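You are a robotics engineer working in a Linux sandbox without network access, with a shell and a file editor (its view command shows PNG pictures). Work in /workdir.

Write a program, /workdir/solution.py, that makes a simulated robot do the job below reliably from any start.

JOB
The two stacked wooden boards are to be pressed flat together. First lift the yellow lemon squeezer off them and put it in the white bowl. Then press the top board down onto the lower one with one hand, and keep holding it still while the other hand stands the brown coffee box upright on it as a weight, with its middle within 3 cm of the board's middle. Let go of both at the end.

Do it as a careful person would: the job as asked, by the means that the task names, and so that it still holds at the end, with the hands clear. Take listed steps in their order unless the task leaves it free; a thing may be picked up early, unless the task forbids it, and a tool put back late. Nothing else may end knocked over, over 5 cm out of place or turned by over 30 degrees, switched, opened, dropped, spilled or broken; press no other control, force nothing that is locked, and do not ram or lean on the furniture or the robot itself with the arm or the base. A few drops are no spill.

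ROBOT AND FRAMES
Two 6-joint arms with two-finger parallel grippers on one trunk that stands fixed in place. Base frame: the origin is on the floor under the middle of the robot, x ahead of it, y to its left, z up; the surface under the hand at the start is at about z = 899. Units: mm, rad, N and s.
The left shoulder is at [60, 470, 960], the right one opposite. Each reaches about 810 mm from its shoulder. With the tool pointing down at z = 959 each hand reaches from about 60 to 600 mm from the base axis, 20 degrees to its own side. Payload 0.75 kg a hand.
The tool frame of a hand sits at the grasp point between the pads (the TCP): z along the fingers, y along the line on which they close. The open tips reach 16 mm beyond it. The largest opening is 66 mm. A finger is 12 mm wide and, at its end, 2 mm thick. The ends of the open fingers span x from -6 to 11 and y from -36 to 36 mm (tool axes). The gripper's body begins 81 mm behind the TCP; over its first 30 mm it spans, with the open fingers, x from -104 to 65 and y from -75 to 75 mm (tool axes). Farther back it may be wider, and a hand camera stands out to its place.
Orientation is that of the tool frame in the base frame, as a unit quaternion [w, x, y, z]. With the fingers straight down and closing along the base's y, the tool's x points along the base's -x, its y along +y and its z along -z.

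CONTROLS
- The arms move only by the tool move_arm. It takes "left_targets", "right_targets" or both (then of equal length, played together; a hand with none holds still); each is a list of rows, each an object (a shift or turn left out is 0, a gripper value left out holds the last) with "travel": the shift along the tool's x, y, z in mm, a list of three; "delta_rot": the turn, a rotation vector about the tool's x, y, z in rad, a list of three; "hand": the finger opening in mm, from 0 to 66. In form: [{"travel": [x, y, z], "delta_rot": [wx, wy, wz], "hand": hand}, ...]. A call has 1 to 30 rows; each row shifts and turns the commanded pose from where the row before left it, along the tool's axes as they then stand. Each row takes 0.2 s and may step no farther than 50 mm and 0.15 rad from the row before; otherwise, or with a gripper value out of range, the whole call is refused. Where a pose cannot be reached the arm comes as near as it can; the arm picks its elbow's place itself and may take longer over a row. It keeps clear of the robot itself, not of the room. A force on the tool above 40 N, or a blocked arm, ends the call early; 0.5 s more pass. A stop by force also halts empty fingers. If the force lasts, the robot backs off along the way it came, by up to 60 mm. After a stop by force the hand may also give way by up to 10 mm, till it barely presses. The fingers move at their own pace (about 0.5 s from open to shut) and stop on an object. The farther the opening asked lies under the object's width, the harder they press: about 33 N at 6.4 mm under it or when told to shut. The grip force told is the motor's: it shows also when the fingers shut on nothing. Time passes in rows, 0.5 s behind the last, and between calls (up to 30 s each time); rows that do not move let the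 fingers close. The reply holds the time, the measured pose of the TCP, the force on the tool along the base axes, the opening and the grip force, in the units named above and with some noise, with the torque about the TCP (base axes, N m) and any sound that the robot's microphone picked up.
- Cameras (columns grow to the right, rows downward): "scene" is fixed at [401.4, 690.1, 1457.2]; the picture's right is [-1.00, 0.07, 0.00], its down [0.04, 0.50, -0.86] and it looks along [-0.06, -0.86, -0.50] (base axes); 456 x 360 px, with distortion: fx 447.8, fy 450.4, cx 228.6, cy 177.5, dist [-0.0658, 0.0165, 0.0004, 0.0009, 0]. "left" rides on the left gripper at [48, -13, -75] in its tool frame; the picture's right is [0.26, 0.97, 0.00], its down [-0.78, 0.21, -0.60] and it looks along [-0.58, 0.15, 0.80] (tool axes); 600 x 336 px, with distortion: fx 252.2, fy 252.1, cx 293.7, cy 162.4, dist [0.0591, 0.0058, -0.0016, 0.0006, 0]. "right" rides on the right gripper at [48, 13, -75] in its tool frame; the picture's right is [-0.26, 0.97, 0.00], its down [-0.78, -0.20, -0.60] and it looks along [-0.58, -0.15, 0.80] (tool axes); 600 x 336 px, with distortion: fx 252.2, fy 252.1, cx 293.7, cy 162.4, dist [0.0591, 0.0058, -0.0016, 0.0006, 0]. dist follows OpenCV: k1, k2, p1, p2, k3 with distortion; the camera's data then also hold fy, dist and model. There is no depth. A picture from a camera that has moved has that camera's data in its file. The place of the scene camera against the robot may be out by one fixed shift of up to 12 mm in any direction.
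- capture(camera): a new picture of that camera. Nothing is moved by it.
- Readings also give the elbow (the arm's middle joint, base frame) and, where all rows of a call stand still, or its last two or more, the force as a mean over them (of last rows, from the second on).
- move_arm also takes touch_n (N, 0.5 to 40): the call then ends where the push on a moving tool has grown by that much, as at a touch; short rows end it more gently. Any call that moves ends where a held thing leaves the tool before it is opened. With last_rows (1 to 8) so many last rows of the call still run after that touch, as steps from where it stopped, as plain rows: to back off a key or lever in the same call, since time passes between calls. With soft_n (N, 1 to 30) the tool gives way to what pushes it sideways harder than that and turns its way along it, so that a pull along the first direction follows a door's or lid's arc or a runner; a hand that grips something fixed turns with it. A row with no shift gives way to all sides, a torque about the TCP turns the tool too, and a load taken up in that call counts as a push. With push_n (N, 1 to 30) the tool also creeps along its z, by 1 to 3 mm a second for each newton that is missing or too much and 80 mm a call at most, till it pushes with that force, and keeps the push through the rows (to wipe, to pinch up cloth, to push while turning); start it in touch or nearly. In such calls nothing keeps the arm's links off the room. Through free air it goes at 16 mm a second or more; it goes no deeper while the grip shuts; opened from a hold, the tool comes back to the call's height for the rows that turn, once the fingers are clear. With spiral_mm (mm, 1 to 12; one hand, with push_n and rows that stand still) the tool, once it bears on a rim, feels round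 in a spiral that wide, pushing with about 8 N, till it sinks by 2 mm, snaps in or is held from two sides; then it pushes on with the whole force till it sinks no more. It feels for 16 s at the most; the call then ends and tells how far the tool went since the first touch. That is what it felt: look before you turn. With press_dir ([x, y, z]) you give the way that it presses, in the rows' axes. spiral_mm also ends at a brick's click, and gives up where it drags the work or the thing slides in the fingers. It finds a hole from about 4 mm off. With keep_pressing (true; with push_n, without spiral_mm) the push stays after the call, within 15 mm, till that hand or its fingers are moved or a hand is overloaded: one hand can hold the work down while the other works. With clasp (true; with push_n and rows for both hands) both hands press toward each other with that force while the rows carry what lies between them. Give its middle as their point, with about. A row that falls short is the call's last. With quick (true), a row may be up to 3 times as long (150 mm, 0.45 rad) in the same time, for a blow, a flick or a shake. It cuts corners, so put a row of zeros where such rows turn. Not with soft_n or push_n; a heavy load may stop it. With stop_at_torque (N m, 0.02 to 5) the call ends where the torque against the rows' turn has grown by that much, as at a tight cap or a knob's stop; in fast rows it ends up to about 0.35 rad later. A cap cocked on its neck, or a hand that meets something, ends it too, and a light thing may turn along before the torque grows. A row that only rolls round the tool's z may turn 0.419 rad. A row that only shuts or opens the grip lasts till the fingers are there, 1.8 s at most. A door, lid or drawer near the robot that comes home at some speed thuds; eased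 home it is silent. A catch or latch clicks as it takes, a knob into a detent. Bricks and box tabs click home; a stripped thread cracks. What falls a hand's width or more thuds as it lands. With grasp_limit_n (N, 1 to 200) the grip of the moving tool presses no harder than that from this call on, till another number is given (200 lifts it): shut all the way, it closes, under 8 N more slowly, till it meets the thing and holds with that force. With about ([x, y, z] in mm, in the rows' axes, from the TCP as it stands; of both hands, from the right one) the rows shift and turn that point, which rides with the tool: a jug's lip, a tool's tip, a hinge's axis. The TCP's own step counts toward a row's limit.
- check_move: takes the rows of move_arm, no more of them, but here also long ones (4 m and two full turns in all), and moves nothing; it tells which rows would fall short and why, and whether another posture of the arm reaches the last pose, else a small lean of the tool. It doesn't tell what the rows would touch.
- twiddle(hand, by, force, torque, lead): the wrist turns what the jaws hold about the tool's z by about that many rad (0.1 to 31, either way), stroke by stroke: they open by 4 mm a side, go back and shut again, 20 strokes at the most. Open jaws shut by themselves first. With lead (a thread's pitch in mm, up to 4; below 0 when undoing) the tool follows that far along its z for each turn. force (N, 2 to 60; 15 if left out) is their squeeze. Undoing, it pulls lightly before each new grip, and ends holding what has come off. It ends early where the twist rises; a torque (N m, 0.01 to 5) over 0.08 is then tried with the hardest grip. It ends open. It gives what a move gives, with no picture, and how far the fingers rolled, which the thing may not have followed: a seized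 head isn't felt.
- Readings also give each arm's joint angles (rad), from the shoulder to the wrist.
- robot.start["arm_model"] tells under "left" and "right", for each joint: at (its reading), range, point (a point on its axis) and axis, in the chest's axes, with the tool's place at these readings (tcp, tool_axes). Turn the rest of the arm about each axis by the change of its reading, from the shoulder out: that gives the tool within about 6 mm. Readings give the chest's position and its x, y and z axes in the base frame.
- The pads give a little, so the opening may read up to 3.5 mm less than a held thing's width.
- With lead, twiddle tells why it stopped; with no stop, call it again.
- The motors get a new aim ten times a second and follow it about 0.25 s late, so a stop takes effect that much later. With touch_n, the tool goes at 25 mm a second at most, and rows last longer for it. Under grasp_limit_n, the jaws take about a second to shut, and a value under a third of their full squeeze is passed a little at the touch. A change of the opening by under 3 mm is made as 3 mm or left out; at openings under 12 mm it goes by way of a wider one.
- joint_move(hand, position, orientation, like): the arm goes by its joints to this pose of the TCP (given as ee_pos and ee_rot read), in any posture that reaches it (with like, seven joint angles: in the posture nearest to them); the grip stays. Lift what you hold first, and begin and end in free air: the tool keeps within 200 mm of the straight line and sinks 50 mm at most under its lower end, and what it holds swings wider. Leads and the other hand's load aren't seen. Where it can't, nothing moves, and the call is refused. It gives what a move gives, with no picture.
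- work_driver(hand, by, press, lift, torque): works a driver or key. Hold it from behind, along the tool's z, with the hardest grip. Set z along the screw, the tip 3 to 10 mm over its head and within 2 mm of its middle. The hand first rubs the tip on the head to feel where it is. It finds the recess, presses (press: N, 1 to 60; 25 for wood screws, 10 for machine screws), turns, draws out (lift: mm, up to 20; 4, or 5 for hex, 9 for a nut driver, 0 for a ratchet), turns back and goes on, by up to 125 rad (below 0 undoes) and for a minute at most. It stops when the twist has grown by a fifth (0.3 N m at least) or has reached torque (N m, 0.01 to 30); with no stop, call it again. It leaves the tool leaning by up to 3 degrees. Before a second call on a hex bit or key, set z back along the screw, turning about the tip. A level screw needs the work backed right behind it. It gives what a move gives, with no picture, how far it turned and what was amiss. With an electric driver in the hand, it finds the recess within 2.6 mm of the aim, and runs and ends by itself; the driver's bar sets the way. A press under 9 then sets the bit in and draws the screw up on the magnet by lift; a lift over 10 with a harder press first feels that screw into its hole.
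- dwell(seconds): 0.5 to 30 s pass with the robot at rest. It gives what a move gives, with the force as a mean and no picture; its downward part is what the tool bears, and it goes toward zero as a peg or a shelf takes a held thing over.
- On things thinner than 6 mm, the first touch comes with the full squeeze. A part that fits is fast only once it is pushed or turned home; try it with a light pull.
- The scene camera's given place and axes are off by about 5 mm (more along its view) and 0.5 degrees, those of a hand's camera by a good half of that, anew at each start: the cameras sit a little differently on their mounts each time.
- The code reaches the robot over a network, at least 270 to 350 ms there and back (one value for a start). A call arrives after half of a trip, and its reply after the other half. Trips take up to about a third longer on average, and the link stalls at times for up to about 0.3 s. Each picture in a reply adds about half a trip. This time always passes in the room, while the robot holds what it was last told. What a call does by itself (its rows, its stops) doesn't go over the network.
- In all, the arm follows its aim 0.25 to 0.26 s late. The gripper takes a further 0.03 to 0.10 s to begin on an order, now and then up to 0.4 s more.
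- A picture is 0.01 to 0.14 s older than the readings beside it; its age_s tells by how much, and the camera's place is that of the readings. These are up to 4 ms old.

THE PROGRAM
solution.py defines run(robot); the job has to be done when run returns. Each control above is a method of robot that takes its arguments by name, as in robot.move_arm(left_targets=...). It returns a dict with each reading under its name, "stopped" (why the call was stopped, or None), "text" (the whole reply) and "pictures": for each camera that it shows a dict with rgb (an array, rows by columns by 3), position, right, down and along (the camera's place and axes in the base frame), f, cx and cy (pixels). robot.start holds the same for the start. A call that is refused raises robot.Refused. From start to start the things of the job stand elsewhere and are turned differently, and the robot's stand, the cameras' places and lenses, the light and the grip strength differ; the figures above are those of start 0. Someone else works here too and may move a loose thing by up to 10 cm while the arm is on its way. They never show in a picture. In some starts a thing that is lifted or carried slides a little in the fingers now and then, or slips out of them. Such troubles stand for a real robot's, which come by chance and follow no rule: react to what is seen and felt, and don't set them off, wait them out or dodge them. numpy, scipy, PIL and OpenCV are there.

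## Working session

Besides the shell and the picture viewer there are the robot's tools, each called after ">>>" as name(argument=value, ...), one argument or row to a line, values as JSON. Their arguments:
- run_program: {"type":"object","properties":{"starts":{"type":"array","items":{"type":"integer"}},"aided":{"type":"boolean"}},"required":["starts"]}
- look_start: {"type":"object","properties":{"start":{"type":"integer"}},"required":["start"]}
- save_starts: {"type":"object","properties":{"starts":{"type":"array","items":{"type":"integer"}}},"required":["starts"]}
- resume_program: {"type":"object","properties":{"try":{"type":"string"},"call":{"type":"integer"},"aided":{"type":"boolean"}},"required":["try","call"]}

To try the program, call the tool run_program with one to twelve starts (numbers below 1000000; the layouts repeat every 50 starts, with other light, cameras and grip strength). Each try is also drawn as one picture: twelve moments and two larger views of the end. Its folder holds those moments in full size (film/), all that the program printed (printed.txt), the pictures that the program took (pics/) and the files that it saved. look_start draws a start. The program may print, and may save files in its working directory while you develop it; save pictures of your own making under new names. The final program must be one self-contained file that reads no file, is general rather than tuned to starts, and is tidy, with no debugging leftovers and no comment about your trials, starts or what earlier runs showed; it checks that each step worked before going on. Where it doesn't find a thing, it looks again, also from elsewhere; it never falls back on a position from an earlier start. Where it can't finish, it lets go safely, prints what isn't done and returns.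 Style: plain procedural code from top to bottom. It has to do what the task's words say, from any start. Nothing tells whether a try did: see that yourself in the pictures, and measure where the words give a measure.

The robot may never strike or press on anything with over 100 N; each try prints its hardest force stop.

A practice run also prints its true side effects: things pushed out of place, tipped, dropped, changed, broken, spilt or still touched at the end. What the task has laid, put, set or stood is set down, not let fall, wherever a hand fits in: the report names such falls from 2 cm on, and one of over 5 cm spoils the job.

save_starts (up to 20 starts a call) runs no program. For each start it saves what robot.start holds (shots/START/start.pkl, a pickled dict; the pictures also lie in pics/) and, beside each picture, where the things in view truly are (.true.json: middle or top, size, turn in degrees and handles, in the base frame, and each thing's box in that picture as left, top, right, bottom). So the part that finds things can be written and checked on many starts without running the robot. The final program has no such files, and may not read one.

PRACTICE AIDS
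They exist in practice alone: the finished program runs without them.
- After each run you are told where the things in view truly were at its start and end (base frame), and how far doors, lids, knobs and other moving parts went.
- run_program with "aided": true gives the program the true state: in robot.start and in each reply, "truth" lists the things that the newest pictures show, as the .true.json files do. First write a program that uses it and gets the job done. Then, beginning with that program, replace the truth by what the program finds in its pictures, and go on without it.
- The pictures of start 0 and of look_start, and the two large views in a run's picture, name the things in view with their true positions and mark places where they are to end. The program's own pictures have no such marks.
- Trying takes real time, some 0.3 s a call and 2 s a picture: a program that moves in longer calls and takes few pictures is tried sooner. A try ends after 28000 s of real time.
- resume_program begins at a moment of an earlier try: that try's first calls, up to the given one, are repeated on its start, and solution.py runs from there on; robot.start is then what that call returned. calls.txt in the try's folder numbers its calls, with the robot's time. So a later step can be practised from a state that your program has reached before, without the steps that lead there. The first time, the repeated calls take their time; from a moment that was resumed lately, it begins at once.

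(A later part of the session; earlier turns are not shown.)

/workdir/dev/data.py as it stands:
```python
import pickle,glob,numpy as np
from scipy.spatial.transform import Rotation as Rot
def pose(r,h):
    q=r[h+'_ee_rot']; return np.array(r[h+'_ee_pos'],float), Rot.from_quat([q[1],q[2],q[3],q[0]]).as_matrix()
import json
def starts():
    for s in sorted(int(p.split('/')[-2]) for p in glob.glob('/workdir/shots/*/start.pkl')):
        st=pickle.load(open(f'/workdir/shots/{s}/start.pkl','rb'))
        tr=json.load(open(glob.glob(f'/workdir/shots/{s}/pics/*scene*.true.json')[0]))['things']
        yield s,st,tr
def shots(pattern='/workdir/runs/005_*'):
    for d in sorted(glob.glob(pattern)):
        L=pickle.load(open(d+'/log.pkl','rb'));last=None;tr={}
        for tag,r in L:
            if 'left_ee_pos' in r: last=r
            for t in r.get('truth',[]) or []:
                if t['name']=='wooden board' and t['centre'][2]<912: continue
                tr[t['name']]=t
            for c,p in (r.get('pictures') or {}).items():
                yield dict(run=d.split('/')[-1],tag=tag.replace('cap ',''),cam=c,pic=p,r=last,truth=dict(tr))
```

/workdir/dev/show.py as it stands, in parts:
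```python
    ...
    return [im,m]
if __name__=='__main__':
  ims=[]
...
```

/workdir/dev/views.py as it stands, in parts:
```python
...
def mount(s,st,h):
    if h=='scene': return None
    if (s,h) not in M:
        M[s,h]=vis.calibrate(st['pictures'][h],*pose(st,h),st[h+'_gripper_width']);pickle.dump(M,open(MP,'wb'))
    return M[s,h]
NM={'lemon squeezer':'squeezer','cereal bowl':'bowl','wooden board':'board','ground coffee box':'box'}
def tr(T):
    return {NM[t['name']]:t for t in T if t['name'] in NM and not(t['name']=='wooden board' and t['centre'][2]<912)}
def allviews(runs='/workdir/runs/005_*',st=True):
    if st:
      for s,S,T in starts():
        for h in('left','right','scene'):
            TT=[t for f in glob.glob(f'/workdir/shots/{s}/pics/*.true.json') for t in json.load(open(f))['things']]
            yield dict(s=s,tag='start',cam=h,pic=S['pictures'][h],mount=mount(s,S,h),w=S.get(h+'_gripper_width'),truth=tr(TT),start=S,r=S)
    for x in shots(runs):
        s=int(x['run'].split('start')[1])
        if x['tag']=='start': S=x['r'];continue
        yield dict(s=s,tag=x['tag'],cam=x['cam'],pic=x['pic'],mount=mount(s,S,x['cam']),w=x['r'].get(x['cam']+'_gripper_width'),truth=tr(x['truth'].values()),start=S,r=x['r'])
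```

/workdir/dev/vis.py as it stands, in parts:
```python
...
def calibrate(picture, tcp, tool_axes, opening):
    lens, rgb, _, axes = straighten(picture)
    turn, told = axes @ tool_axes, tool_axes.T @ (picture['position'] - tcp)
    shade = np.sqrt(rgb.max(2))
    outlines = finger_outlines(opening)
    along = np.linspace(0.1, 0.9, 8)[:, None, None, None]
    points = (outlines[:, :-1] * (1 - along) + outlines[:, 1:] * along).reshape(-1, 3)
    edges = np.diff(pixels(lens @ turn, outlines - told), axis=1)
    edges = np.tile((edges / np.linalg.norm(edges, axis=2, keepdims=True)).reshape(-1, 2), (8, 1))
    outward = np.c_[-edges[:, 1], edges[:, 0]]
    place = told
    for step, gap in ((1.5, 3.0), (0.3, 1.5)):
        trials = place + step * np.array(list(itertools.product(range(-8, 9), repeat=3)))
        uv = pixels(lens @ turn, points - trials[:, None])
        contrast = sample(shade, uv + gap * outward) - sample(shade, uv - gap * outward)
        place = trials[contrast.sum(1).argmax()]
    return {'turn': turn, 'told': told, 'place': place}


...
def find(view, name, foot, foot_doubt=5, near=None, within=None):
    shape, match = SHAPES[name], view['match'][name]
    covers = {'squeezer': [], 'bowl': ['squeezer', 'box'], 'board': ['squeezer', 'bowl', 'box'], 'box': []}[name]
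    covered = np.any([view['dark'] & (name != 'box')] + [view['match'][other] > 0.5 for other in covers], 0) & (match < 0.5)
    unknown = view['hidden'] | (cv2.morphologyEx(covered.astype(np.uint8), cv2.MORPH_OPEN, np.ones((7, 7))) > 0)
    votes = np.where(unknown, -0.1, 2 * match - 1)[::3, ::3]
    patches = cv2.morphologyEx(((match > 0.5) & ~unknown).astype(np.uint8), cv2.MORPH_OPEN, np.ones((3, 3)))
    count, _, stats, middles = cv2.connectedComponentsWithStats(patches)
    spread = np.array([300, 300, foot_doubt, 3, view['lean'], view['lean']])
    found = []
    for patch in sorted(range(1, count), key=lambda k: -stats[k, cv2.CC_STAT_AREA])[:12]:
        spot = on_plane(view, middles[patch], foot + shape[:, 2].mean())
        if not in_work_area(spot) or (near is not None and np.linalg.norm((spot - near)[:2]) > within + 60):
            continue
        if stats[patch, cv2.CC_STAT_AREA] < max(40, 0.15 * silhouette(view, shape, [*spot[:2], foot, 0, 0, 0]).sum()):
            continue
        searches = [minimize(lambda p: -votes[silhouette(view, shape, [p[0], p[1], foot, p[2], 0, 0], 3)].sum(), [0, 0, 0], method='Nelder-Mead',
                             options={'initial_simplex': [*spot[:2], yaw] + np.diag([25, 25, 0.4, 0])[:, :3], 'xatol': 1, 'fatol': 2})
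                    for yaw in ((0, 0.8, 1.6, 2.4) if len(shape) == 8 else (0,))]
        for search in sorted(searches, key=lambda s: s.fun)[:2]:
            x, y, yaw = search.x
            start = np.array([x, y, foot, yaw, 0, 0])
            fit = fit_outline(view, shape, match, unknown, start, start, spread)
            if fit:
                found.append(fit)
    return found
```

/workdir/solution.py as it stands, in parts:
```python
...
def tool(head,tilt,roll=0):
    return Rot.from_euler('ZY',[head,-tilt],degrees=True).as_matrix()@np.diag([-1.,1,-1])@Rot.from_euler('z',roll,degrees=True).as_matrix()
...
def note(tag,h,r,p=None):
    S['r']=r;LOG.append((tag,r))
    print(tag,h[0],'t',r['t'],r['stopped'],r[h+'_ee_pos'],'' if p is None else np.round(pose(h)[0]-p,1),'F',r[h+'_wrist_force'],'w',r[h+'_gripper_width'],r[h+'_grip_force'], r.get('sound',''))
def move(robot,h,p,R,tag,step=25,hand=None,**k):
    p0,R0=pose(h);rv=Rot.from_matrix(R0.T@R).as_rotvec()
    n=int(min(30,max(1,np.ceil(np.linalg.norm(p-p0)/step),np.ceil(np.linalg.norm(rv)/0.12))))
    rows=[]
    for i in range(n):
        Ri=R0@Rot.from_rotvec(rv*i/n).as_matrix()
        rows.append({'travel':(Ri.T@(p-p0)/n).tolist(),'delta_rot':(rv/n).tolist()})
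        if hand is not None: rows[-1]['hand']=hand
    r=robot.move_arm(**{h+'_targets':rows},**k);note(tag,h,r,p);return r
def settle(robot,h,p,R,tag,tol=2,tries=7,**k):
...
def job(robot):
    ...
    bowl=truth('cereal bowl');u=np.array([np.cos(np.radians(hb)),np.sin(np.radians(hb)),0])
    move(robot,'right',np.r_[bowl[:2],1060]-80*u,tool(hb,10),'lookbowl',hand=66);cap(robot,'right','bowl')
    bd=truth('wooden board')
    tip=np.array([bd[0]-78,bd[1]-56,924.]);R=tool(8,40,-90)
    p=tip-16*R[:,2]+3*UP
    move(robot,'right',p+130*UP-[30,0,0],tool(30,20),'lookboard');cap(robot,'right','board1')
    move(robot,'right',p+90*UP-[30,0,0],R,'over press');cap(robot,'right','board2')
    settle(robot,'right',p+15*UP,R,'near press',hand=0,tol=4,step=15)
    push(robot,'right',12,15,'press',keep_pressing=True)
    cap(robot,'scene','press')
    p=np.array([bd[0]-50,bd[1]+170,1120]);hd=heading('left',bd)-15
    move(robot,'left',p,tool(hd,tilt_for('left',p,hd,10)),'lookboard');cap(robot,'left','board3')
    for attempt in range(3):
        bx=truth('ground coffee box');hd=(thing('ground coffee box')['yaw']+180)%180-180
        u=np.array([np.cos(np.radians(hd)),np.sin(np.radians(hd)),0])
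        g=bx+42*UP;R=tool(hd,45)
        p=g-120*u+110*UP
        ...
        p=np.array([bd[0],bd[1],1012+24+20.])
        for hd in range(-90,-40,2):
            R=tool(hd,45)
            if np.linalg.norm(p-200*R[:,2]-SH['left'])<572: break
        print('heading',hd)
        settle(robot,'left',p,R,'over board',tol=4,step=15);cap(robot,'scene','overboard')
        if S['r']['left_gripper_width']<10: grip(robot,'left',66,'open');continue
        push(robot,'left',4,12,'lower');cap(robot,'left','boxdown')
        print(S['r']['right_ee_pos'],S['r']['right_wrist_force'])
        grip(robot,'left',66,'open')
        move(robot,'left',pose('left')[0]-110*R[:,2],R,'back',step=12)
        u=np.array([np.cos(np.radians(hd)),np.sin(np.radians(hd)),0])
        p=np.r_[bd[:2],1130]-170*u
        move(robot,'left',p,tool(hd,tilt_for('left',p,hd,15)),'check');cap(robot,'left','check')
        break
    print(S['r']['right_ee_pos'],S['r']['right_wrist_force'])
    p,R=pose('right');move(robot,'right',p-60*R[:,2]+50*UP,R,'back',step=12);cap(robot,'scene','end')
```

View /workdir/dev/t.png

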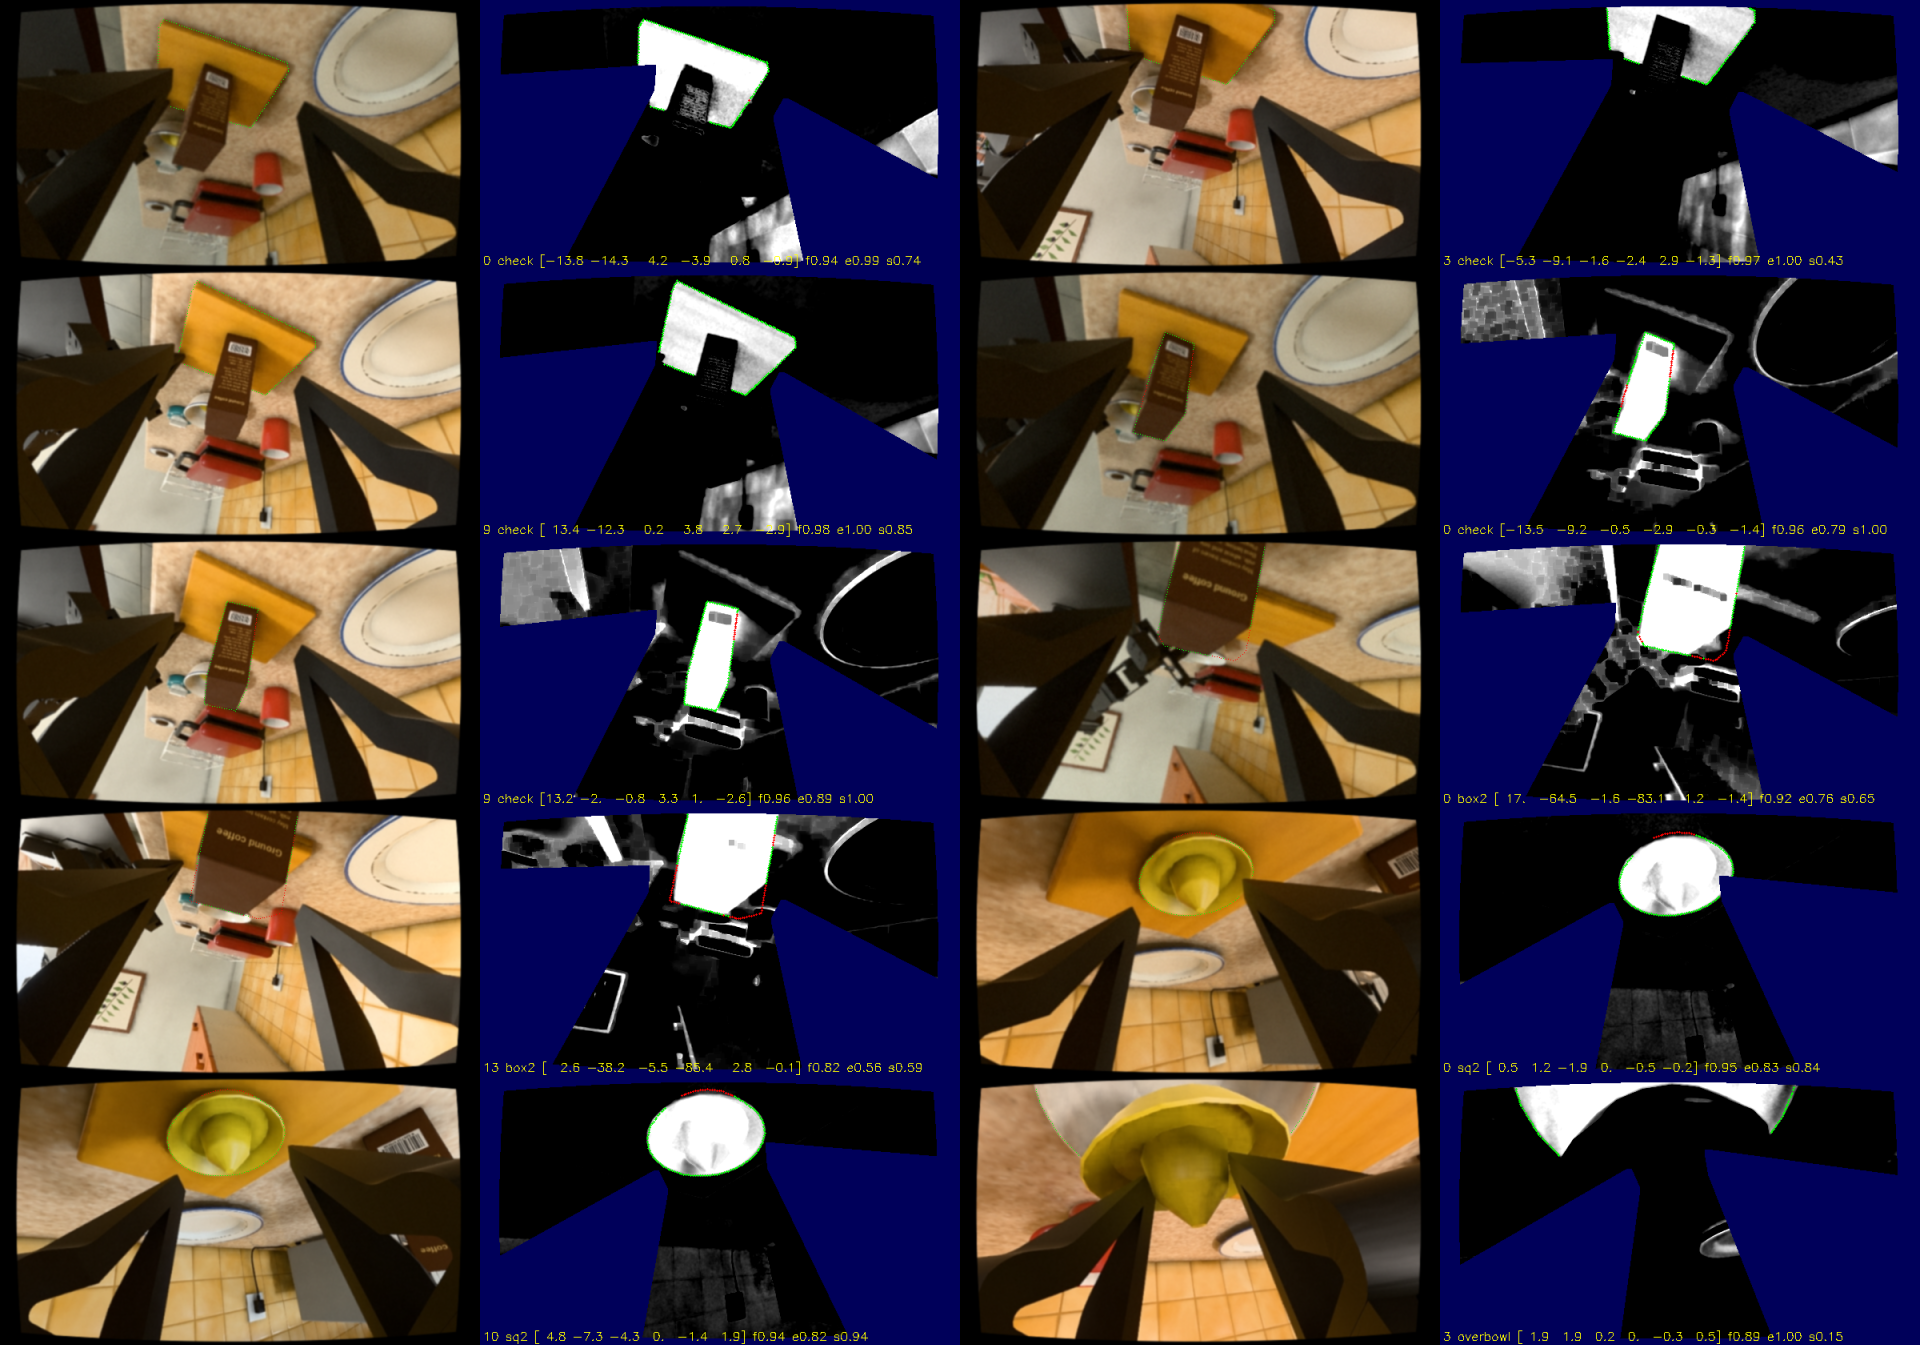

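```bash
cd /workdir && cat > dev/main.py <<'E'
"""Put the lemon squeezer in the bowl, hold the top board down and stand the coffee box on it.

The right hand moves the squeezer and presses the board, the left hand moves the box. Things are
found by their colour and by fitting their shape to the outline in a picture. As the arms are soft,
each place is measured against the hand that goes there, and again from close by.
Lengths are in mm, headings and tilts in degrees.
"""
import itertools

import cv2
import numpy as np
from scipy.ndimage import map_coordinates
from scipy.optimize import least_squares, minimize
from scipy.spatial.transform import Rotation

UP = np.array([0.0, 0.0, 1.0])
COUNTER_Z = 900
BOARDS_HEIGHT = 24
BOWL_HEIGHT = 59
SQUEEZER_GRIP_HEIGHT = 26
BOX_GRIP_HEIGHT = 105
PRESS_FORCE = 15
SHOULDERS = {'left': np.array([60.0, 470, 960]), 'right': np.array([60.0, -470, 960])}
EASY_REACH = 572

# Outline of one finger as its hand's camera sees it, in tool axes, for an opening of 0.
FINGER = np.array([[14.4, 17.1, -14], [9.3, 0.2, 16.6], [-1.2, 0.1, 16.6], [-15.7, 4.1, -24]])

# Places in a hand's picture (column, row) that the fingers, or a thing in them, leave free.
AHEAD = (294, 100)
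ASIDE = (85, 90)


# Shapes

def ring(radius, height):
    angles = np.linspace(0, 2 * np.pi, 24, endpoint=False)
    return np.c_[radius * np.cos(angles), radius * np.sin(angles), np.full(24, height)]


def block(length, width, bottom, top):
    return np.array(list(itertools.product((-length / 2, length / 2), (-width / 2, width / 2), (bottom, top))))


# For each thing: the points that span its coloured part, the height on which it stands,
# how unsure that is, and what may stand in front of it.
THINGS = {
    'squeezer': {'shape': np.vstack([ring(42, 16), ring(3, 36)]), 'foot': COUNTER_Z + 18, 'doubt': 12, 'behind': []},
    'bowl': {'shape': ring(69, BOWL_HEIGHT), 'foot': COUNTER_Z, 'doubt': 6, 'behind': ['squeezer', 'box']},
    'board': {'shape': block(200, 160, 8, BOARDS_HEIGHT), 'foot': COUNTER_Z, 'doubt': 6, 'behind': ['squeezer', 'bowl', 'box']},
    'box': {'shape': block(85, 50, 0, 140), 'foot': COUNTER_Z + 8, 'doubt': 14, 'behind': []},
}


def apart(a, b):
    return np.hypot(a[0] - b[0], a[1] - b[1])


def in_work_area(spots):
    return (spots[..., 0] > 220) & (spots[..., 0] < 720) & (np.abs(spots[..., 1]) < 480)


# Pictures

def straighten(picture):
    """The picture without its distortion, its lens matrix, its blank border and its axes."""
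    lens = np.array([[picture['f'], 0, picture['cx']], [0, picture['fy'], picture['cy']], [0, 0, 1]])
    dist = np.array(picture['dist'], float)
    rgb = cv2.GaussianBlur(cv2.undistort(picture['rgb'], lens, dist).astype(np.float32), (0, 0), 0.8)
    blank = cv2.undistort(np.full(rgb.shape[:2], 255, np.uint8), lens, dist) < 255
    return rgb, lens, blank, np.array([picture['right'], picture['down'], picture['along']], float)


def pixels(matrix, points):
    projected = points @ matrix.T
    return projected[..., :2] / np.maximum(projected[..., 2:], 1.0)


def sample(image, uv):
    return map_coordinates(image, [uv[..., 1], uv[..., 0]], order=1, mode='nearest')


def on_plane(view, uv, height):
    rays = np.concatenate([uv, np.ones_like(uv[..., :1])], -1) @ np.linalg.inv(view['matrix']).T
    return view['eye'] + rays * (height - view['eye'][2]) / np.minimum(rays[..., 2:], -1e-5)


def finger_outlines(opening):
    finger = FINGER + [0, opening / 2, 0]
    return np.array([finger, finger[::-1] * [1, -1, 1]])


def measure_mount(rig, hand, picture):
    """Find where a hand's camera truly sits on the tool, from the outline of the dark fingers."""
    rgb, lens, _, camera_axes = straighten(picture)
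    tcp, axes = tool_pose(rig, hand)
    turn, told = camera_axes @ axes, axes.T @ (picture['position'] - tcp)
    shade = np.sqrt(rgb.max(2))
    outlines = finger_outlines(opening_of(rig, hand))
    along = np.linspace(0.1, 0.9, 8)[:, None, None, None]
    points = (outlines[:, :-1] * (1 - along) + outlines[:, 1:] * along).reshape(-1, 3)
    sides = np.tile(np.diff(pixels(lens @ turn, outlines - told), axis=1).reshape(-1, 2), (len(along), 1))
    outward = np.c_[-sides[:, 1], sides[:, 0]] / np.linalg.norm(sides, axis=1, keepdims=True)
    place = told
    for step, gap in ((1.5, 3.0), (0.3, 1.5)):
        places = place + step * np.array(list(itertools.product(range(-8, 9), repeat=3)))
        uv = pixels(lens @ turn, points - places[:, None])
        contrast = sample(shade, uv + gap * outward) - sample(shade, uv - gap * outward)
        place = places[contrast.sum(1).argmax()]
    return {'turn': turn, 'matrix': lens @ turn, 'told': told, 'place': place}


def colour_matches(red, yellow, light):
    """How well each pixel suits each thing, from 0 to 1; colours are log ratios against the counter's."""
    hue = red - np.interp(yellow, [-0.3, 0, 0.4, 0.8, 2.4], [-0.3, 0, 0.13, 0.18, 0.25])
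    rules = {
        'squeezer': [(-0.11 - hue) / 0.2, (yellow + 0.7 * light - 0.2) / 0.5, (light + 1.2) / 0.4],
        'bowl': [(-0.1 - red - 0.2 * light) / 0.12, (0.2 - yellow) / 0.2, (light + 0.8) / 0.4],
        'board': [(0.13 - np.abs(hue)) / 0.2, (yellow + light - 0.3) / 0.5, (light + 1.1) / 0.4],
        'box': [(hue - 0.05) / 0.14, (0.7 - red) / 0.2, (1.8 - yellow) / 0.6, (-0.45 - light) / 0.5, (light + 1.9) / 0.4],
    }
    matches = {name: np.clip(0.5 + np.min(margins, 0), 0, 1).astype(np.float32) for name, margins in rules.items()}
    matches['box'] = cv2.morphologyEx(matches['box'], cv2.MORPH_CLOSE, np.ones((7, 7)))
    return matches


def make_view(rig, camera, picture):
    rgb, lens, hidden, camera_axes = straighten(picture)
    eye = pivot = np.array(picture['position'], float)
    mount = rig['mounts'].get(camera)
    if mount:
        axes = camera_axes.T @ mount['turn']
        pivot = eye - axes @ mount['told']
        eye = pivot + axes @ mount['place']
        cover = hidden.astype(np.uint8)
        for uv in pixels(mount['matrix'], finger_outlines(opening_of(rig, camera)) - mount['place']):
            uv[[0, 3]] += 8 * (uv[[0, 3]] - uv[[1, 2]])
            cv2.fillPoly(cover, [uv.round().astype(np.int32)], 1)
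        hidden = cv2.dilate(cover, np.ones((7, 7))) > 0
    view = {'matrix': lens @ camera_axes, 'eye': eye, 'pivot': pivot, 'hidden': hidden, 'lean': 0.04 if mount else 0.01}
    r, g, b = np.log(rgb + 4).transpose(2, 0, 1)
    red, yellow, light = r - g, g - b, np.maximum(r, g)
    light -= np.percentile(light[~hidden], 75)
    if camera not in rig['tints']:
        spots = on_plane(view, np.indices(hidden.shape)[::-1].transpose(1, 2, 0), COUNTER_Z)
        counter = in_work_area(spots) & ~hidden & (light > -0.7) & (yellow < 0.9)
        rig['tints'][camera] = np.median(red[counter]), np.median(yellow[counter])
    view['matches'] = colour_matches(red - rig['tints'][camera][0], yellow - rig['tints'][camera][1], light)
    view['dark'] = light < -0.85
    return view


def look(rig, camera):
    return make_view(rig, camera, rig['robot'].capture(camera=camera)['pictures'][camera])


# Finding things. A pose is x, y, z of the foot, the yaw, and two angles by which the camera leans unknowingly.

def drawn(view, points, pose):
    placed = points @ Rotation.from_rotvec(pose[3] * UP).as_matrix().T + pose[:3]
    leaned = (placed - view['pivot']) @ Rotation.from_rotvec([pose[4], pose[5], 0]).as_matrix().T
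    return pixels(view['matrix'], leaned + view['pivot'] - view['eye'])


def silhouette(view, name, pose, shrink=1):
    hull = cv2.convexHull((drawn(view, THINGS[name]['shape'], pose) / shrink).round().astype(np.int32))
    return cv2.fillConvexPoly(np.zeros(view['hidden'][::shrink, ::shrink].shape, np.uint8), hull, 1) > 0


def covered(view, name):
    """The pixels that tell nothing about a thing, as something else may stand before it there."""
    fronts = [view['matches'][other] > 0.5 for other in THINGS[name]['behind']] + [view['dark'] & (name != 'box')]
    front = np.any(fronts, 0) & (view['matches'][name] < 0.5)
    return view['hidden'] | (cv2.morphologyEx(front.astype(np.uint8), cv2.MORPH_OPEN, np.ones((7, 7))) > 0)


def fit_area(view, name, unknown, start, span):
    """Shift and turn a thing's shape till it covers its colour best."""
    votes = np.where(unknown, -0.1, 2 * view['matches'][name] - 1)[::3, ::3]
    steps = np.diag(np.r_[span, 0, 0])[:4]

    def cost(change):
        return 2 * change @ change - votes[silhouette(view, name, start + change @ steps, 3)].sum()

    options = {'initial_simplex': np.eye(5)[:, :4] - 0.2, 'xatol': 0.05, 'fatol': 2}
    return start + minimize(cost, np.zeros(4), method='Nelder-Mead', options=options).x @ steps


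def outline(view, name, pose):
    """Points along the outline of a thing's shape, and the outward direction in the picture at each."""
    shape = THINGS[name]['shape']
    uv = drawn(view, shape, pose)
    loop = cv2.convexHull(uv.astype(np.float32), returnPoints=False)[:, 0]
    loop = np.r_[loop, loop[0]]
    sides = np.diff(uv[loop], axis=0)
    way = np.r_[0, np.cumsum(np.linalg.norm(sides, axis=1))]
    marks = np.arange(0, way[-1], max(3, way[-1] / 600))
    points = np.array([np.interp(marks, way, shape[loop, axis]) for axis in range(3)]).T
    sides = sides[np.searchsorted(way, marks, side='right') - 1]
    return points, np.c_[sides[:, 1], -sides[:, 0]] / np.linalg.norm(sides, axis=1, keepdims=True)


def fit_outline(view, name, unknown, pose, expected, spread):
    """Draw a thing's outline onto the edges of its colour; None where the picture doesn't bear it out."""
    match = view['matches'][name]
    unsure = cv2.dilate(unknown.astype(np.float32), np.ones((3, 3)))
    unsure[:3] = unsure[-3:] = unsure[:, :3] = unsure[:, -3:] = 1
    for reach in (14, 8, 4, 3):
        points, outward = outline(view, name, pose)
        uv = drawn(view, points, pose)
        offsets = np.arange(-reach, reach + 0.1, 0.25)
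        across = outward[:, None]
        lines = uv[:, None] + offsets[:, None] * across
        drop = sum(sample(match, lines - gap * across) - sample(match, lines + gap * across) for gap in (0.7, 2)) / 2
        drop *= sample(unsure, lines) == 0
        best = np.arange(len(uv)), (drop * (1 - 0.3 * (offsets / reach) ** 2)).argmax(1)
        seen = sample(unsure, uv) == 0
        used = seen & (drop[best] > 0.2)
        if used.sum() < 10:
            return None
        points, outward, edge = points[used], outward[used], lines[best][used]

        def misses(trial):
            return ((drawn(view, points, trial) - edge) * outward).sum(1)

        def residuals(trial):
            miss = misses(trial) * 3 / reach
            return np.r_[np.sign(miss) * np.sqrt(np.log1p(miss ** 2)) * reach / 9, (trial - expected) / spread]

        pose = least_squares(residuals, pose, x_scale=[5, 5, 5, 0.05, 0.03, 0.03], max_nfev=12).x
    inside = silhouette(view, name, pose) & ~unknown
    filled = (match[inside] > 0.5).sum() / max(inside.sum(), 1)
    edged = (np.abs(misses(pose)) < 2).sum() / seen.sum()
    strain = np.linalg.norm((pose - expected) / spread)
    if filled < 0.7 or edged < 0.6 or strain > 4.5:
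        return None
    return {'pose': pose, 'at': pose[:3], 'seen': seen.mean(), 'view': view,
            'score': filled * edged * np.sqrt(seen.mean()) - 0.01 * strain ** 2}


def best_of(fits):
    return max(filter(None, fits), key=lambda fit: fit['score'], default=None)


def find(view, name):
    """Search the whole work area in a view for a thing."""
    thing, unknown = THINGS[name], covered(view, name)
    patches = ((view['matches'][name] > 0.5) & ~unknown).astype(np.uint8)
    _, _, stats, middles = cv2.connectedComponentsWithStats(cv2.morphologyEx(patches, cv2.MORPH_OPEN, np.ones((3, 3))))
    fits = []
    for area, middle in zip(stats[1:, cv2.CC_STAT_AREA], middles[1:]):
        spot = on_plane(view, middle, thing['foot'] + thing['shape'][:, 2].mean())
        start = np.array([spot[0], spot[1], thing['foot'], 0, 0, 0])
        if area < 40 or not in_work_area(spot) or area < 0.15 * silhouette(view, name, start).sum():
            continue
        for start[3] in (0, 0.8, 1.6, 2.4) if name in ('board', 'box') else (0,):
            pose = fit_area(view, name, unknown, start, [30, 30, 0, 0.5])
            fits.append(fit_outline(view, name, unknown, pose, pose, [300, 300, thing['doubt'], 3, view['lean'], view['lean']]))
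    return best_of(fit for fit in fits if fit and fit['seen'] > 0.45)


def follow(view, name, pose, shift, rise=6, turn=0.07):
    """Find a thing again, even if it is mostly hidden, about as far from a known pose as is given."""
    expected, unknown = np.r_[pose[:4], 0, 0], covered(view, name)
    spread = np.array([shift, shift, rise, turn, view['lean'], view['lean']])
    starts = expected, fit_area(view, name, unknown, expected, spread[:4])
    return best_of(fit_outline(view, name, unknown, start, expected, spread) for start in starts)


# Moving

def tool_pose(rig, hand):
    w, x, y, z = rig['now'][hand + '_ee_rot']
    return np.array(rig['now'][hand + '_ee_pos'], float), Rotation.from_quat([x, y, z, w]).as_matrix()


def opening_of(rig, hand):
    return rig['now'][hand + '_gripper_width']


def holds(rig, hand):
    return rig['gripping'][hand] and opening_of(rig, hand) > 1.5


def pointing(heading, tilt, roll=0):
    """Tool axes with the fingers tilted from straight down toward a heading."""
    return Rotation.from_euler('ZYZ', [heading, 180 - tilt, roll], degrees=True).as_matrix()


def bearing(hand, place):
    return np.degrees(np.arctan2(place[1] - SHOULDERS[hand][1], place[0] - SHOULDERS[hand][0]))


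def stretch(hand, tcp, axes):
    """How far the wrist would lie beyond its easy reach from the shoulder; 0 within it."""
    return max(0, np.linalg.norm(tcp - 200 * axes[:, 2] - SHOULDERS[hand]) - EASY_REACH)


def easiest(hand, tcp, choices):
    """The first (heading, tilt[, roll]) with which the hand reaches a place with ease, else the nearest to it."""
    return min(choices, key=lambda angles: stretch(hand, tcp, pointing(*angles)))


def send(rig, hand, rows, **options):
    rig['now'] = rig['robot'].move_arm(**{hand + '_targets': rows}, **options)
    if rig['now']['stopped'] or hand == 'right':
        rig['pressing'] = False


def move(rig, hand, tcp, axes, step=25):
    """Go straight toward a pose by as much as the measured pose lacks."""
    start, start_axes = tool_pose(rig, hand)
    turn = Rotation.from_matrix(start_axes.T @ axes).as_rotvec()
    count = int(np.clip(np.ceil(max(np.linalg.norm(tcp - start) / step, np.linalg.norm(turn) / 0.12)), 1, 30))
    rows = []
    for row in range(count):
        row_axes = start_axes @ Rotation.from_rotvec(turn * row / count).as_matrix()
        rows.append({'travel': (row_axes.T @ (tcp - start) / count).tolist(), 'delta_rot': (turn / count).tolist()})
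    send(rig, hand, rows)


def settle(rig, hand, tcp, axes, within, height_within=None, step=15):
    """Move on against the joints' friction till the hand is at a pose, or rests on something above it."""
    held = holds(rig, hand)
    for _ in range(9):
        move(rig, hand, tcp, axes, step)
        reached = tool_pose(rig, hand)[0]
        above = reached[2] - tcp[2]
        if apart(reached, tcp) < within and abs(above) < (height_within or within):
            return
        if (above > 0 and rig['now'][hand + '_wrist_force'][2] > 14) or (held and not holds(rig, hand)):
            return


def open_to(rig, hand, opening):
    rig['gripping'][hand] = False
    send(rig, hand, [{'hand': opening}], grasp_limit_n=200)


def grip(rig, hand, force):
    rig['gripping'][hand] = True
    send(rig, hand, [{'hand': 0}], grasp_limit_n=force)


def push_down(rig, hand, force, rows, **options):
    down = tool_pose(rig, hand)[1].T @ -UP
    send(rig, hand, [{}] * rows, push_n=force, press_dir=down.tolist(), **options)


def rise(rig, hand, height):
    tcp, axes = tool_pose(rig, hand)
    if tcp[2] < height:
        settle(rig, hand, np.r_[tcp[:2], height], axes, 15, step=10)


def back_off(rig, hand, distance):
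    tcp, axes = tool_pose(rig, hand)
    settle(rig, hand, tcp - distance * axes[:, 2], axes, 15, step=12)


# Looking for things and closing in on them

def aim_camera(rig, hand, target, distance, spot):
    """Place the hand so that its camera has the target at a spot of the picture."""
    mount = rig['mounts'][hand]
    sight = np.linalg.solve(mount['matrix'], [*spot, 1])
    offset = mount['place'] + distance * sight / np.linalg.norm(sight)
    heading = bearing(hand, target) if hand == 'right' else bearing(hand, target) / 2 - 45
    poses = []
    for axes in (pointing(heading, tilt) for tilt in range(10, 46, 3)):
        tcp = target - axes @ offset
        poses.append((np.r_[tcp[:2], max(tcp[2], COUNTER_Z + 190)], axes))
    settle(rig, hand, *min(poses, key=lambda pose: stretch(hand, *pose)), 30, step=25)


def seek(rig, hand, name, spot=AHEAD):
    """Get a good view of a thing: where it was last seen, where the scene camera sees it, or round about."""
    height = THINGS[name]['foot'] + THINGS[name]['shape'][:, 2].mean()
    own_side = ([300, -60], [650, 420]) if hand == 'left' else ([300, -400], [650, 200])
    for detour in (0, 0), (0, 130), (0, -130), (120, 0), (-120, 0), (0, 260), (0, -260):
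        target = rig['places'][name][:2] + detour
        for _ in range(2):
            target = np.clip(target, *own_side)
            aim_camera(rig, hand, np.r_[target, height], 370 if name == 'board' else 290, spot)
            fit = find(look(rig, hand), name)
            if fit and fit['seen'] > 0.6 and apart(fit['at'], target) < 80:
                rig['places'][name] = fit['at']
                return fit
            fit = fit or find(look(rig, 'scene'), name)
            if not fit:
                break
            target = fit['at'][:2]
    return None


def close_in(rig, hand, name, fit, height, axes, far, near):
    """Bring the open fingers round a thing, measuring it anew from two stand-offs; None if it has moved."""
    for stand_off, within, height_within, shift in ((far, 8, 15, 15), (near, 3, 6, 5)):
        settle(rig, hand, fit['at'] + height * UP + stand_off, axes, within, height_within)
        fit = follow(look(rig, hand), name, fit['pose'], shift, rise=0.7 * shift)
        if not fit:
            return None
        rig['places'][name] = fit['at']
    settle(rig, hand, fit['at'] + height * UP, axes, 2, step=8)
    return fit


# The steps of the job

def take_squeezer(rig, squeezer):
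    """Grip the squeezer by its cone; gives the tilt of the hand, or None."""
    place = squeezer['at'] + SQUEEZER_GRIP_HEIGHT * UP
    heading, tilt = easiest('right', place, [(bearing('right', place), tilt) for tilt in range(20, 56, 2)])
    axes = pointing(heading, tilt)
    open_to(rig, 'right', 54)
    if close_in(rig, 'right', 'squeezer', squeezer, SQUEEZER_GRIP_HEIGHT, axes, axes @ [22, 0, -62], 18 * UP - axes @ [-6, 0, 8] * [1, 1, 0]):
        grip(rig, 'right', 15)
        if 28 < opening_of(rig, 'right') < 44:
            return tilt
        open_to(rig, 'right', 54)
    rise(rig, 'right', COUNTER_Z + 140)
    return None


def lower_into_bowl(rig, bowl, tilt):
    """Carry the held squeezer over the bowl and set it down in it."""
    hold = SQUEEZER_GRIP_HEIGHT
    rise(rig, 'right', COUNTER_Z + BOWL_HEIGHT + hold + 35)
    for _ in range(3):
        if not holds(rig, 'right'):
            return
        over = bowl['at'] + (BOWL_HEIGHT + hold + 28) * UP
        axes = pointing(*easiest('right', over, [(bearing('right', over), t) for t in range(max(tilt - 12, 20), 56, 2)]))
        settle(rig, 'right', over, axes, 5, 8)
        if not holds(rig, 'right'):
            return
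        below = follow(look(rig, 'right'), 'bowl', bowl['pose'], 12)
        if below and apart(below['at'], over) < 20:
            settle(rig, 'right', below['at'] + (hold + 22) * UP, axes, 4, step=10)
            if holds(rig, 'right'):
                push_down(rig, 'right', 3, 14)
            open_to(rig, 'right', 54)
            return
        bowl = below or seek(rig, 'right', 'bowl', ASIDE)
        if not bowl:
            return


def has_squeezer(bowl):
    view = bowl['view']
    yellow = (view['matches']['squeezer'] > 0.5) & silhouette(view, 'bowl', bowl['pose'])
    return yellow.sum() > 0.5 * silhouette(view, 'squeezer', bowl['pose'] + [0, 0, 7, 0, 0, 0]).sum()


def put_squeezer_in_bowl(rig):
    for attempts_left in range(6, -1, -1):
        bowl = seek(rig, 'right', 'bowl')
        if bowl and has_squeezer(bowl):
            return True
        squeezer = bowl and attempts_left and seek(rig, 'right', 'squeezer')
        if not squeezer:
            return False
        tilt = take_squeezer(rig, squeezer)
        if tilt:
            lower_into_bowl(rig, bowl, tilt)
            if holds(rig, 'right'):
                return False
            rise(rig, 'right', COUNTER_Z + 140)
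        open_to(rig, 'right', 66)


def bear_on_board(rig):
    push_down(rig, 'right', PRESS_FORCE, 18, keep_pressing=True)
    rig['pressing'] = not rig['now']['stopped'] and rig['now']['right_wrist_force'][2] > 0.6 * PRESS_FORCE


def press_board(rig):
    """Press the shut fingers on the near right corner of the top board, and keep them there."""
    for _ in range(3):
        board = seek(rig, 'right', 'board')
        if not board:
            return False
        corners = Rotation.from_rotvec(board['pose'][3] * UP).apply(block(152, 110, BOARDS_HEIGHT, BOARDS_HEIGHT)) + board['at']
        tips = min(corners, key=lambda corner: corner[0] + corner[1])
        axes = pointing(*easiest('right', tips, [(heading, 40, -90) for heading in range(8, 45, 4)]))
        touch = tips - 16 * axes[:, 2] + 3 * UP
        settle(rig, 'right', touch + [-30, 0, 90], axes, 15, step=25)
        below = follow(look(rig, 'right'), 'board', board['pose'], 12)
        if not below or apart(below['at'], board['at']) > 25:
            continue
        touch += below['at'] - board['at']
        open_to(rig, 'right', 0)
        settle(rig, 'right', touch + 15 * UP, axes, 4, 6)
        bear_on_board(rig)
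        if rig['pressing'] and abs(tool_pose(rig, 'right')[0][2] - touch[2]) < 14:
            return True
        rise(rig, 'right', COUNTER_Z + 140)
        open_to(rig, 'right', 66)
    return False


def take_box(rig, box):
    """Grip the box across its thickness, high up; gives the heading of the hand, or None."""
    square = (np.degrees(box['pose'][3]) + 150) % 180 - 150
    heading, tilt = easiest('left', box['at'] + BOX_GRIP_HEIGHT * UP, [(square + skew, 45) for skew in (0, 4, -4, 8, -8, 12, -12)])
    axes = pointing(heading, tilt)
    if close_in(rig, 'left', 'box', box, BOX_GRIP_HEIGHT, axes, axes @ [32, 0, -115], axes @ [0, 0, -60]):
        grip(rig, 'left', 20)
        if 44 < opening_of(rig, 'left') < 54:
            return heading
        open_to(rig, 'left', 66)
    back_off(rig, 'left', 110)
    return None


def box_hang(rig, hang):
    """How far the foot of the held box lies under the TCP, as it may have slid in the fingers."""
    tcp, axes = tool_pose(rig, 'left')
    fit = follow(look(rig, 'left'), 'box', np.r_[tcp - hang * UP, np.arctan2(axes[1, 2], axes[0, 2])], 4, rise=15)
    return max(hang, tcp[2] - fit['at'][2]) if fit else hang


def lower_onto_board(rig, board, heading):
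    """Carry the held box over the middle of the pressed board and stand it there."""
    middle, hang = board['at'] + BOARDS_HEIGHT * UP, BOX_GRIP_HEIGHT
    last_heading, tilt = easiest('left', middle + (hang + 30) * UP, [(heading, 45) for heading in range(-90, -50, 2)])
    start = tool_pose(rig, 'left')[0]
    for share in (0, 0.35, 0.7, 1):
        axes = pointing(heading + share * (last_heading - heading), tilt)
        place = (start + share * (middle - start))[:2]
        settle(rig, 'left', np.r_[place, middle[2] + hang + 30], axes, 4 if share == 1 else 12, 12, step=12)
        if not holds(rig, 'left'):
            return False
        hang, before = box_hang(rig, hang), hang
        if hang > before + 8 and share < 1:
            rise(rig, 'left', middle[2] + hang + 35)
    if not rig['pressing']:
        bear_on_board(rig)
    settle(rig, 'left', middle + (hang + 10) * UP, axes, 4, 6, step=8)
    if not holds(rig, 'left'):
        return False
    push_down(rig, 'left', 4, 16)
    return holds(rig, 'left') and rig['pressing']


def box_on_middle(board):
    """Whether the view of the board shows the box standing upright near its middle."""
    box = find(board['view'], 'box')
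    if not box:
        return False
    expected = np.r_[box['at'][:2], board['at'][2] + BOARDS_HEIGHT, box['pose'][3], board['pose'][4:]]
    box = fit_outline(board['view'], 'box', covered(board['view'], 'box'), box['pose'], expected, [100, 100, 3, 1, 0.008, 0.008])
    return bool(box) and apart(box['at'], board['at']) < 22


def stand_box_on_board(rig):
    set_down = False
    for attempts_left in range(5, -1, -1):
        board = seek(rig, 'left', 'board')
        if board and set_down and box_on_middle(board):
            return True
        box = board and attempts_left and seek(rig, 'left', 'box')
        if not box:
            return False
        heading = take_box(rig, box)
        if heading is not None:
            set_down = lower_onto_board(rig, board, heading)
            rig['places']['box'] = tool_pose(rig, 'left')[0]
            open_to(rig, 'left', 66)
            back_off(rig, 'left', 110)


def let_go(rig):
    """Set down whatever is still held, and take both hands clear."""
    for hand in ('left', 'right'):
        if holds(rig, hand):
            for _ in range(4):
                push_down(rig, hand, 4, 30)
            open_to(rig, hand, 66 if hand == 'left' else 54)
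        rise(rig, hand, COUNTER_Z + 110)
        if tool_pose(rig, hand)[0][2] < COUNTER_Z + 180:
            back_off(rig, hand, 110)


def run(robot):
    rig = {'robot': robot, 'now': robot.start, 'mounts': {}, 'tints': {}, 'places': {},
           'gripping': {'left': False, 'right': False}, 'pressing': False}
    pictures = robot.start['pictures']
    for hand in ('left', 'right'):
        rig['mounts'][hand] = measure_mount(rig, hand, pictures[hand])
    views = [make_view(rig, camera, picture) for camera, picture in pictures.items()]
    for name in ('board', 'squeezer', 'bowl', 'box'):
        fit = best_of(find(view, name) for view in views)
        rig['places'][name] = fit['at'] if fit else rig['places'].get('board', np.array([450.0, 0, COUNTER_Z]))

    steps = [(put_squeezer_in_bowl, 'put the lemon squeezer in the bowl'),
             (press_board, 'press the top board down'),
             (stand_box_on_board, 'stand the coffee box on the middle of the board')]
    try:
        settle(rig, 'left', SHOULDERS['left'] + [190, -140, 190], pointing(-50, 5), 30, step=25)
        while steps and steps[0][0](rig):
            steps.pop(0)
    except robot.Refused as refusal:
        print('A move was refused:', refusal)
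    let_go(rig)
    for _, words in steps:
        print('Not done:', words)
E
cat > dev/tail.py <<'E'


# ---- development logging ----
import pickle as _pk, sys as _sys
_LOG=[];_TXT=[];_TR={}
_NM={'lemon squeezer':'squeezer','cereal bowl':'bowl','wooden board':'board','ground coffee box':'box'}
def _where():
    f=_sys._getframe(2);n=[]
    while f:
        if f.f_code.co_name in('put_squeezer_in_bowl','take_squeezer','lower_into_bowl','press_board','take_box','lower_onto_board','stand_box_on_board','let_go','seek','close_in','rise','back_off','box_hang','box_on_middle','right_box','free_squeezer'): n.append(f.f_code.co_name+':%d'%f.f_lineno)
        f=f.f_back
    return '<'.join(n[:2])
def _truth(r):
    for t in r.get('truth') or []:
        if t['name'] in _NM and not(t['name']=='wooden board' and t['centre'][2]<912): _TR[_NM[t['name']]]=t
class _Robot:
    def __init__(s,r): s.r=r;s.start=r.start;s.Refused=r.Refused;_LOG.append(('start',r.start));_truth(r.start)
    def capture(s,camera):
        r=s.r.capture(camera=camera);_LOG.append(('cap '+_where(),r));_truth(r)
        _TXT.append('%d cap %s %s '%(len(_LOG)-1,camera,_where())+' '.join('%s%s t%d'%(_NM[t['name']],[round(c) for c in t['centre']],t['tilt']) for t in r.get('truth') or [] if t['name'] in('lemon squeezer','ground coffee box')));return r
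    def __getattr__(s,name):
        def call(**k):
            r=getattr(s.r,name)(**k);_LOG.append((_where(),r));h='left' if 'left_targets' in k else 'right'
            _TXT.append('%d   mv %s t%.0f %s %s F%s w%.1f %s %s %s'%(len(_LOG)-1,h[0],r['t'],_where(),[round(c) for c in r[h+'_ee_pos']],[round(c) for c in r[h+'_wrist_force']],r[h+'_gripper_width'],'push' if 'push_n' in k else '',('STOP '+r['stopped'][:90]) if r['stopped'] else '',r.get('sound') or ''));return r
        return call
def _wrap(f):
    def g(view,name,*a,**k):
        fit=f(view,name,*a,**k);t=_TR.get(name);s='None'
        if fit:
            s='at %s yaw %.0f lean %s seen %.2f score %.2f'%(np.round(fit['at']).astype(int),np.degrees(fit['pose'][3]),np.degrees(fit['pose'][4:]).round(1),fit['seen'],fit['score'])
            if a: s+=' shift %s'%np.round(fit['at']-a[0][:3],1)
            if t: s+=' err %s'%np.round(fit['at']-[*t['centre'][:2],t['foot_top_z'][0]-12*(name=='board')]).astype(int)
        _TXT.append('%d     %s %s %s'%(len(_LOG)-1,f.__name__,name,s));_FITS.append((len(_LOG)-1,f.__name__,name,a,k,fit and fit['pose']));return fit
    return g
_FITS=[];find=_wrap(find);follow=_wrap(follow);_run=run
def run(robot):
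    try: _run(_Robot(robot))
    finally:
        _pk.dump(_LOG,open('log.pkl','wb'));_pk.dump(_FITS,open('fits.pkl','wb'));open('trace.txt','w').write('\n'.join(_TXT)+'\n')
E
cat > dev/mk.sh <<'E'
cd /workdir && cat dev/main.py dev/tail.py > solution.py && python3 -c "import solution"
E
sh dev/mk.sh; cat > dev/off.py <<'E'
import sys,time;sys.path.insert(0,'/workdir/dev')
from data import *
import main as M,cv2
from views import tr
from multiprocessing import Pool
cv2.setNumThreads(1)
np.set_printoptions(precision=1,suppress=True,linewidth=200)
def mkrig(S):
    rig={'now':S,'mounts':{},'tints':{}}
    for h in('left','right'): rig['mounts'][h]=M.measure_mount(rig,h,S['pictures'][h])
    return rig,[M.make_view(rig,c,p) for c,p in S['pictures'].items()]
def one(a):
    s,S,T=a;rig,views=mkrig(S);T=tr([t for f in glob.glob(f'/workdir/shots/{s}/pics/*.true.json') for t in json.load(open(f))['things']]);o=str(s)
    for n in('board','squeezer','bowl','box'):
        F=[M.find(v,n) for v in views];f=M.best_of(F)
        o+='  %s %s %s'%(n,''.join(c[0] if g else '-' for c,g in zip(S['pictures'],F)),f and '%.0f %.2f'%(M.apart(f['at'],T[n]['centre']),f['score']))
        for g in F:
            if g and M.apart(g['at'],T[n]['centre'])>40: o+=' (WRONG %.2f)'%g['score']
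    return o
if __name__=='__main__':
    from kin import tool
    print(np.abs(tool(30,20,-90)-M.pointing(30,20,-90)).max())
    with Pool(2) as P: print('\n'.join(P.map(one,list(starts()))))
E
export OMP_NUM_THREADS=1 OPENBLAS_NUM_THREADS=1; time python3 dev/off.py
```

```text
2.220446049250313e-16
0  board srl 23 0.93  squeezer s-- 5 0.98  bowl sr- 8 0.95  box s-l 8 0.77
1  board srl 11 0.96  squeezer s-l 15 0.93  bowl sr- 12 0.94  box s-l 12 0.88
2  board sr- 10 0.80  squeezer s-- 6 0.93  bowl sr- 14 0.89  box s-l 7 0.74 (WRONG 0.50)
3  board s-- 11 0.85  squeezer s-- 12 0.89  bowl sr- 19 0.96  box s-l 12 0.91
4  board srl 6 0.78  squeezer s-- 9 0.97  bowl srl 17 0.87 (WRONG 0.51)  box s-l 2 0.94
5  board srl 5 0.87  squeezer s-- 8 0.99  bowl sr- 12 0.94  box --l 9 0.91
6  board s-l 4 0.89  squeezer s-- 10 0.98  bowl sr- 13 0.96  box s-l 10 0.91
7  board srl 12 0.74  squeezer s-- 10 0.91  bowl sr- 16 0.90  box s-l 6 0.94
8  board s-l 2 0.80  squeezer s-l 5 0.97  bowl -r- 14 0.94  box s-l 22 0.93
9  board s-l 10 0.93 (WRONG 0.55)  squeezer s-- 6 0.89  bowl sr- 21 0.95  box s-l 12 0.86
10  board srl 6 0.90  squeezer s-l 8 0.97  bowl sr- 12 0.93  box s-l 10 0.91
11  board srl 10 0.91  squeezer s-- 16 0.91  bowl sr- 14 0.95  box s-l 3 0.92
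12  board s-l 5 0.88  squeezer s-- 11 0.95  bowl sr- 15 0.96  box s-l 7 0.93
13  board s-l 5 0.91  squeezer s-- 5 0.89  bowl sr- 16 0.96  box --l 9 0.98
14  board srl 13 0.88  squeezer s-- 14 0.93  bowl sr- 17 0.96  box s-l 16 0.90
15  board srl 16 0.84  squeezer s-- 14 0.84  bowl sr- 12 0.93  box s-l 10 0.90
16  board srl 13 0.94  squeezer s-- 12 0.94  bowl srl 15 0.93 (WRONG 0.39)  box s-l 9 0.90
17  board sr- 11 0.68  squeezer sr- 23 0.72  bowl sr- 5 0.91  box s-l 6 0.92
18  board srl 15 0.80  squeezer s-- 16 0.89  bowl sr- 13 0.89  box s-l 18 0.88
19  board s-l 15 0.94  squeezer s-- 12 0.96  bowl sr- 24 0.91  box s-l 5 0.91
50  board srl 8 0.88  squeezer s-- 11 0.93  bowl sr- 8 0.90  box s-l 8 0.81
51  board srl 2 0.85  squeezer s-- 6 0.90  bowl sr- 14 0.95  box s-l 12 0.73
52  board srl 3 0.93  squeezer s-- 12 0.92  bowl -r- 16 0.82  box --l 11 0.68
53  board srl 9 0.71  squeezer s-- 10 0.89  bowl sr- 19 0.93  box s-l 6 0.78
54  board s-l 7 0.81  squeezer s-- 5 0.88  bowl sr- 16 0.97  box s-l 2 0.94
55  board srl 9 0.86  squeezer s-- 16 0.87  bowl sr- 13 0.96  box s-l 6 0.94
56  board srl 5 0.81  squeezer sr- 5 0.91  bowl sr- 9 0.92  box --l 8 0.67
57  board srl 12 0.86  squeezer s-- 18 0.92  bowl sr- 18 0.93  box s-l 5 0.89
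58  board srl 4 0.82  squeezer srl 19 0.91  bowl sr- 13 0.94  box s-l 20 0.96
59  board srl 10 0.93  squeezer srl 13 0.94  bowl sr- 21 0.93  box s-l 13 0.83
60  board srl 5 0.80  squeezer s-l 6 0.98  bowl -r- 14 0.96  box s-l 7 0.88
61  board srl 10 0.86  squeezer s-- 5 0.91  bowl sr- 14 0.96  box s-l 9 0.94
62  board s-l 11 0.81  squeezer s-- 4 0.93  bowl sr- 16 0.96  box s-l 3 0.95
63  board srl 23 0.86  squeezer s-- 19 0.95  bowl sr- 15 0.96  box s-l 5 0.96
64  board srl 3 0.88  squeezer s-- 4 0.94  bowl sr- 17 0.97  box s-l 11 0.91
65  board s-l 13 0.80  squeezer sr- 20 0.83  bowl sr- 20 0.93  box s-l 9 0.96
66  board sr- 7 0.88  squeezer s-- 5 0.91  bowl sr- 16 0.93  box s-l 4 0.93
67  board srl 18 0.92  squeezer sr- 20 0.90  bowl sr- 7 0.92  box s-l 9 0.78
68  board srl 18 0.78  squeezer s-- 7 0.93  bowl sr- 13 0.91  box s-l 17 0.95
69  board srl 6 0.91  squeezer s-- 10 0.95  bowl sr- 22 0.86  box s-l 17 0.87
real	0m33.086s
user	1m1.116s
sys	0m0.564s
```

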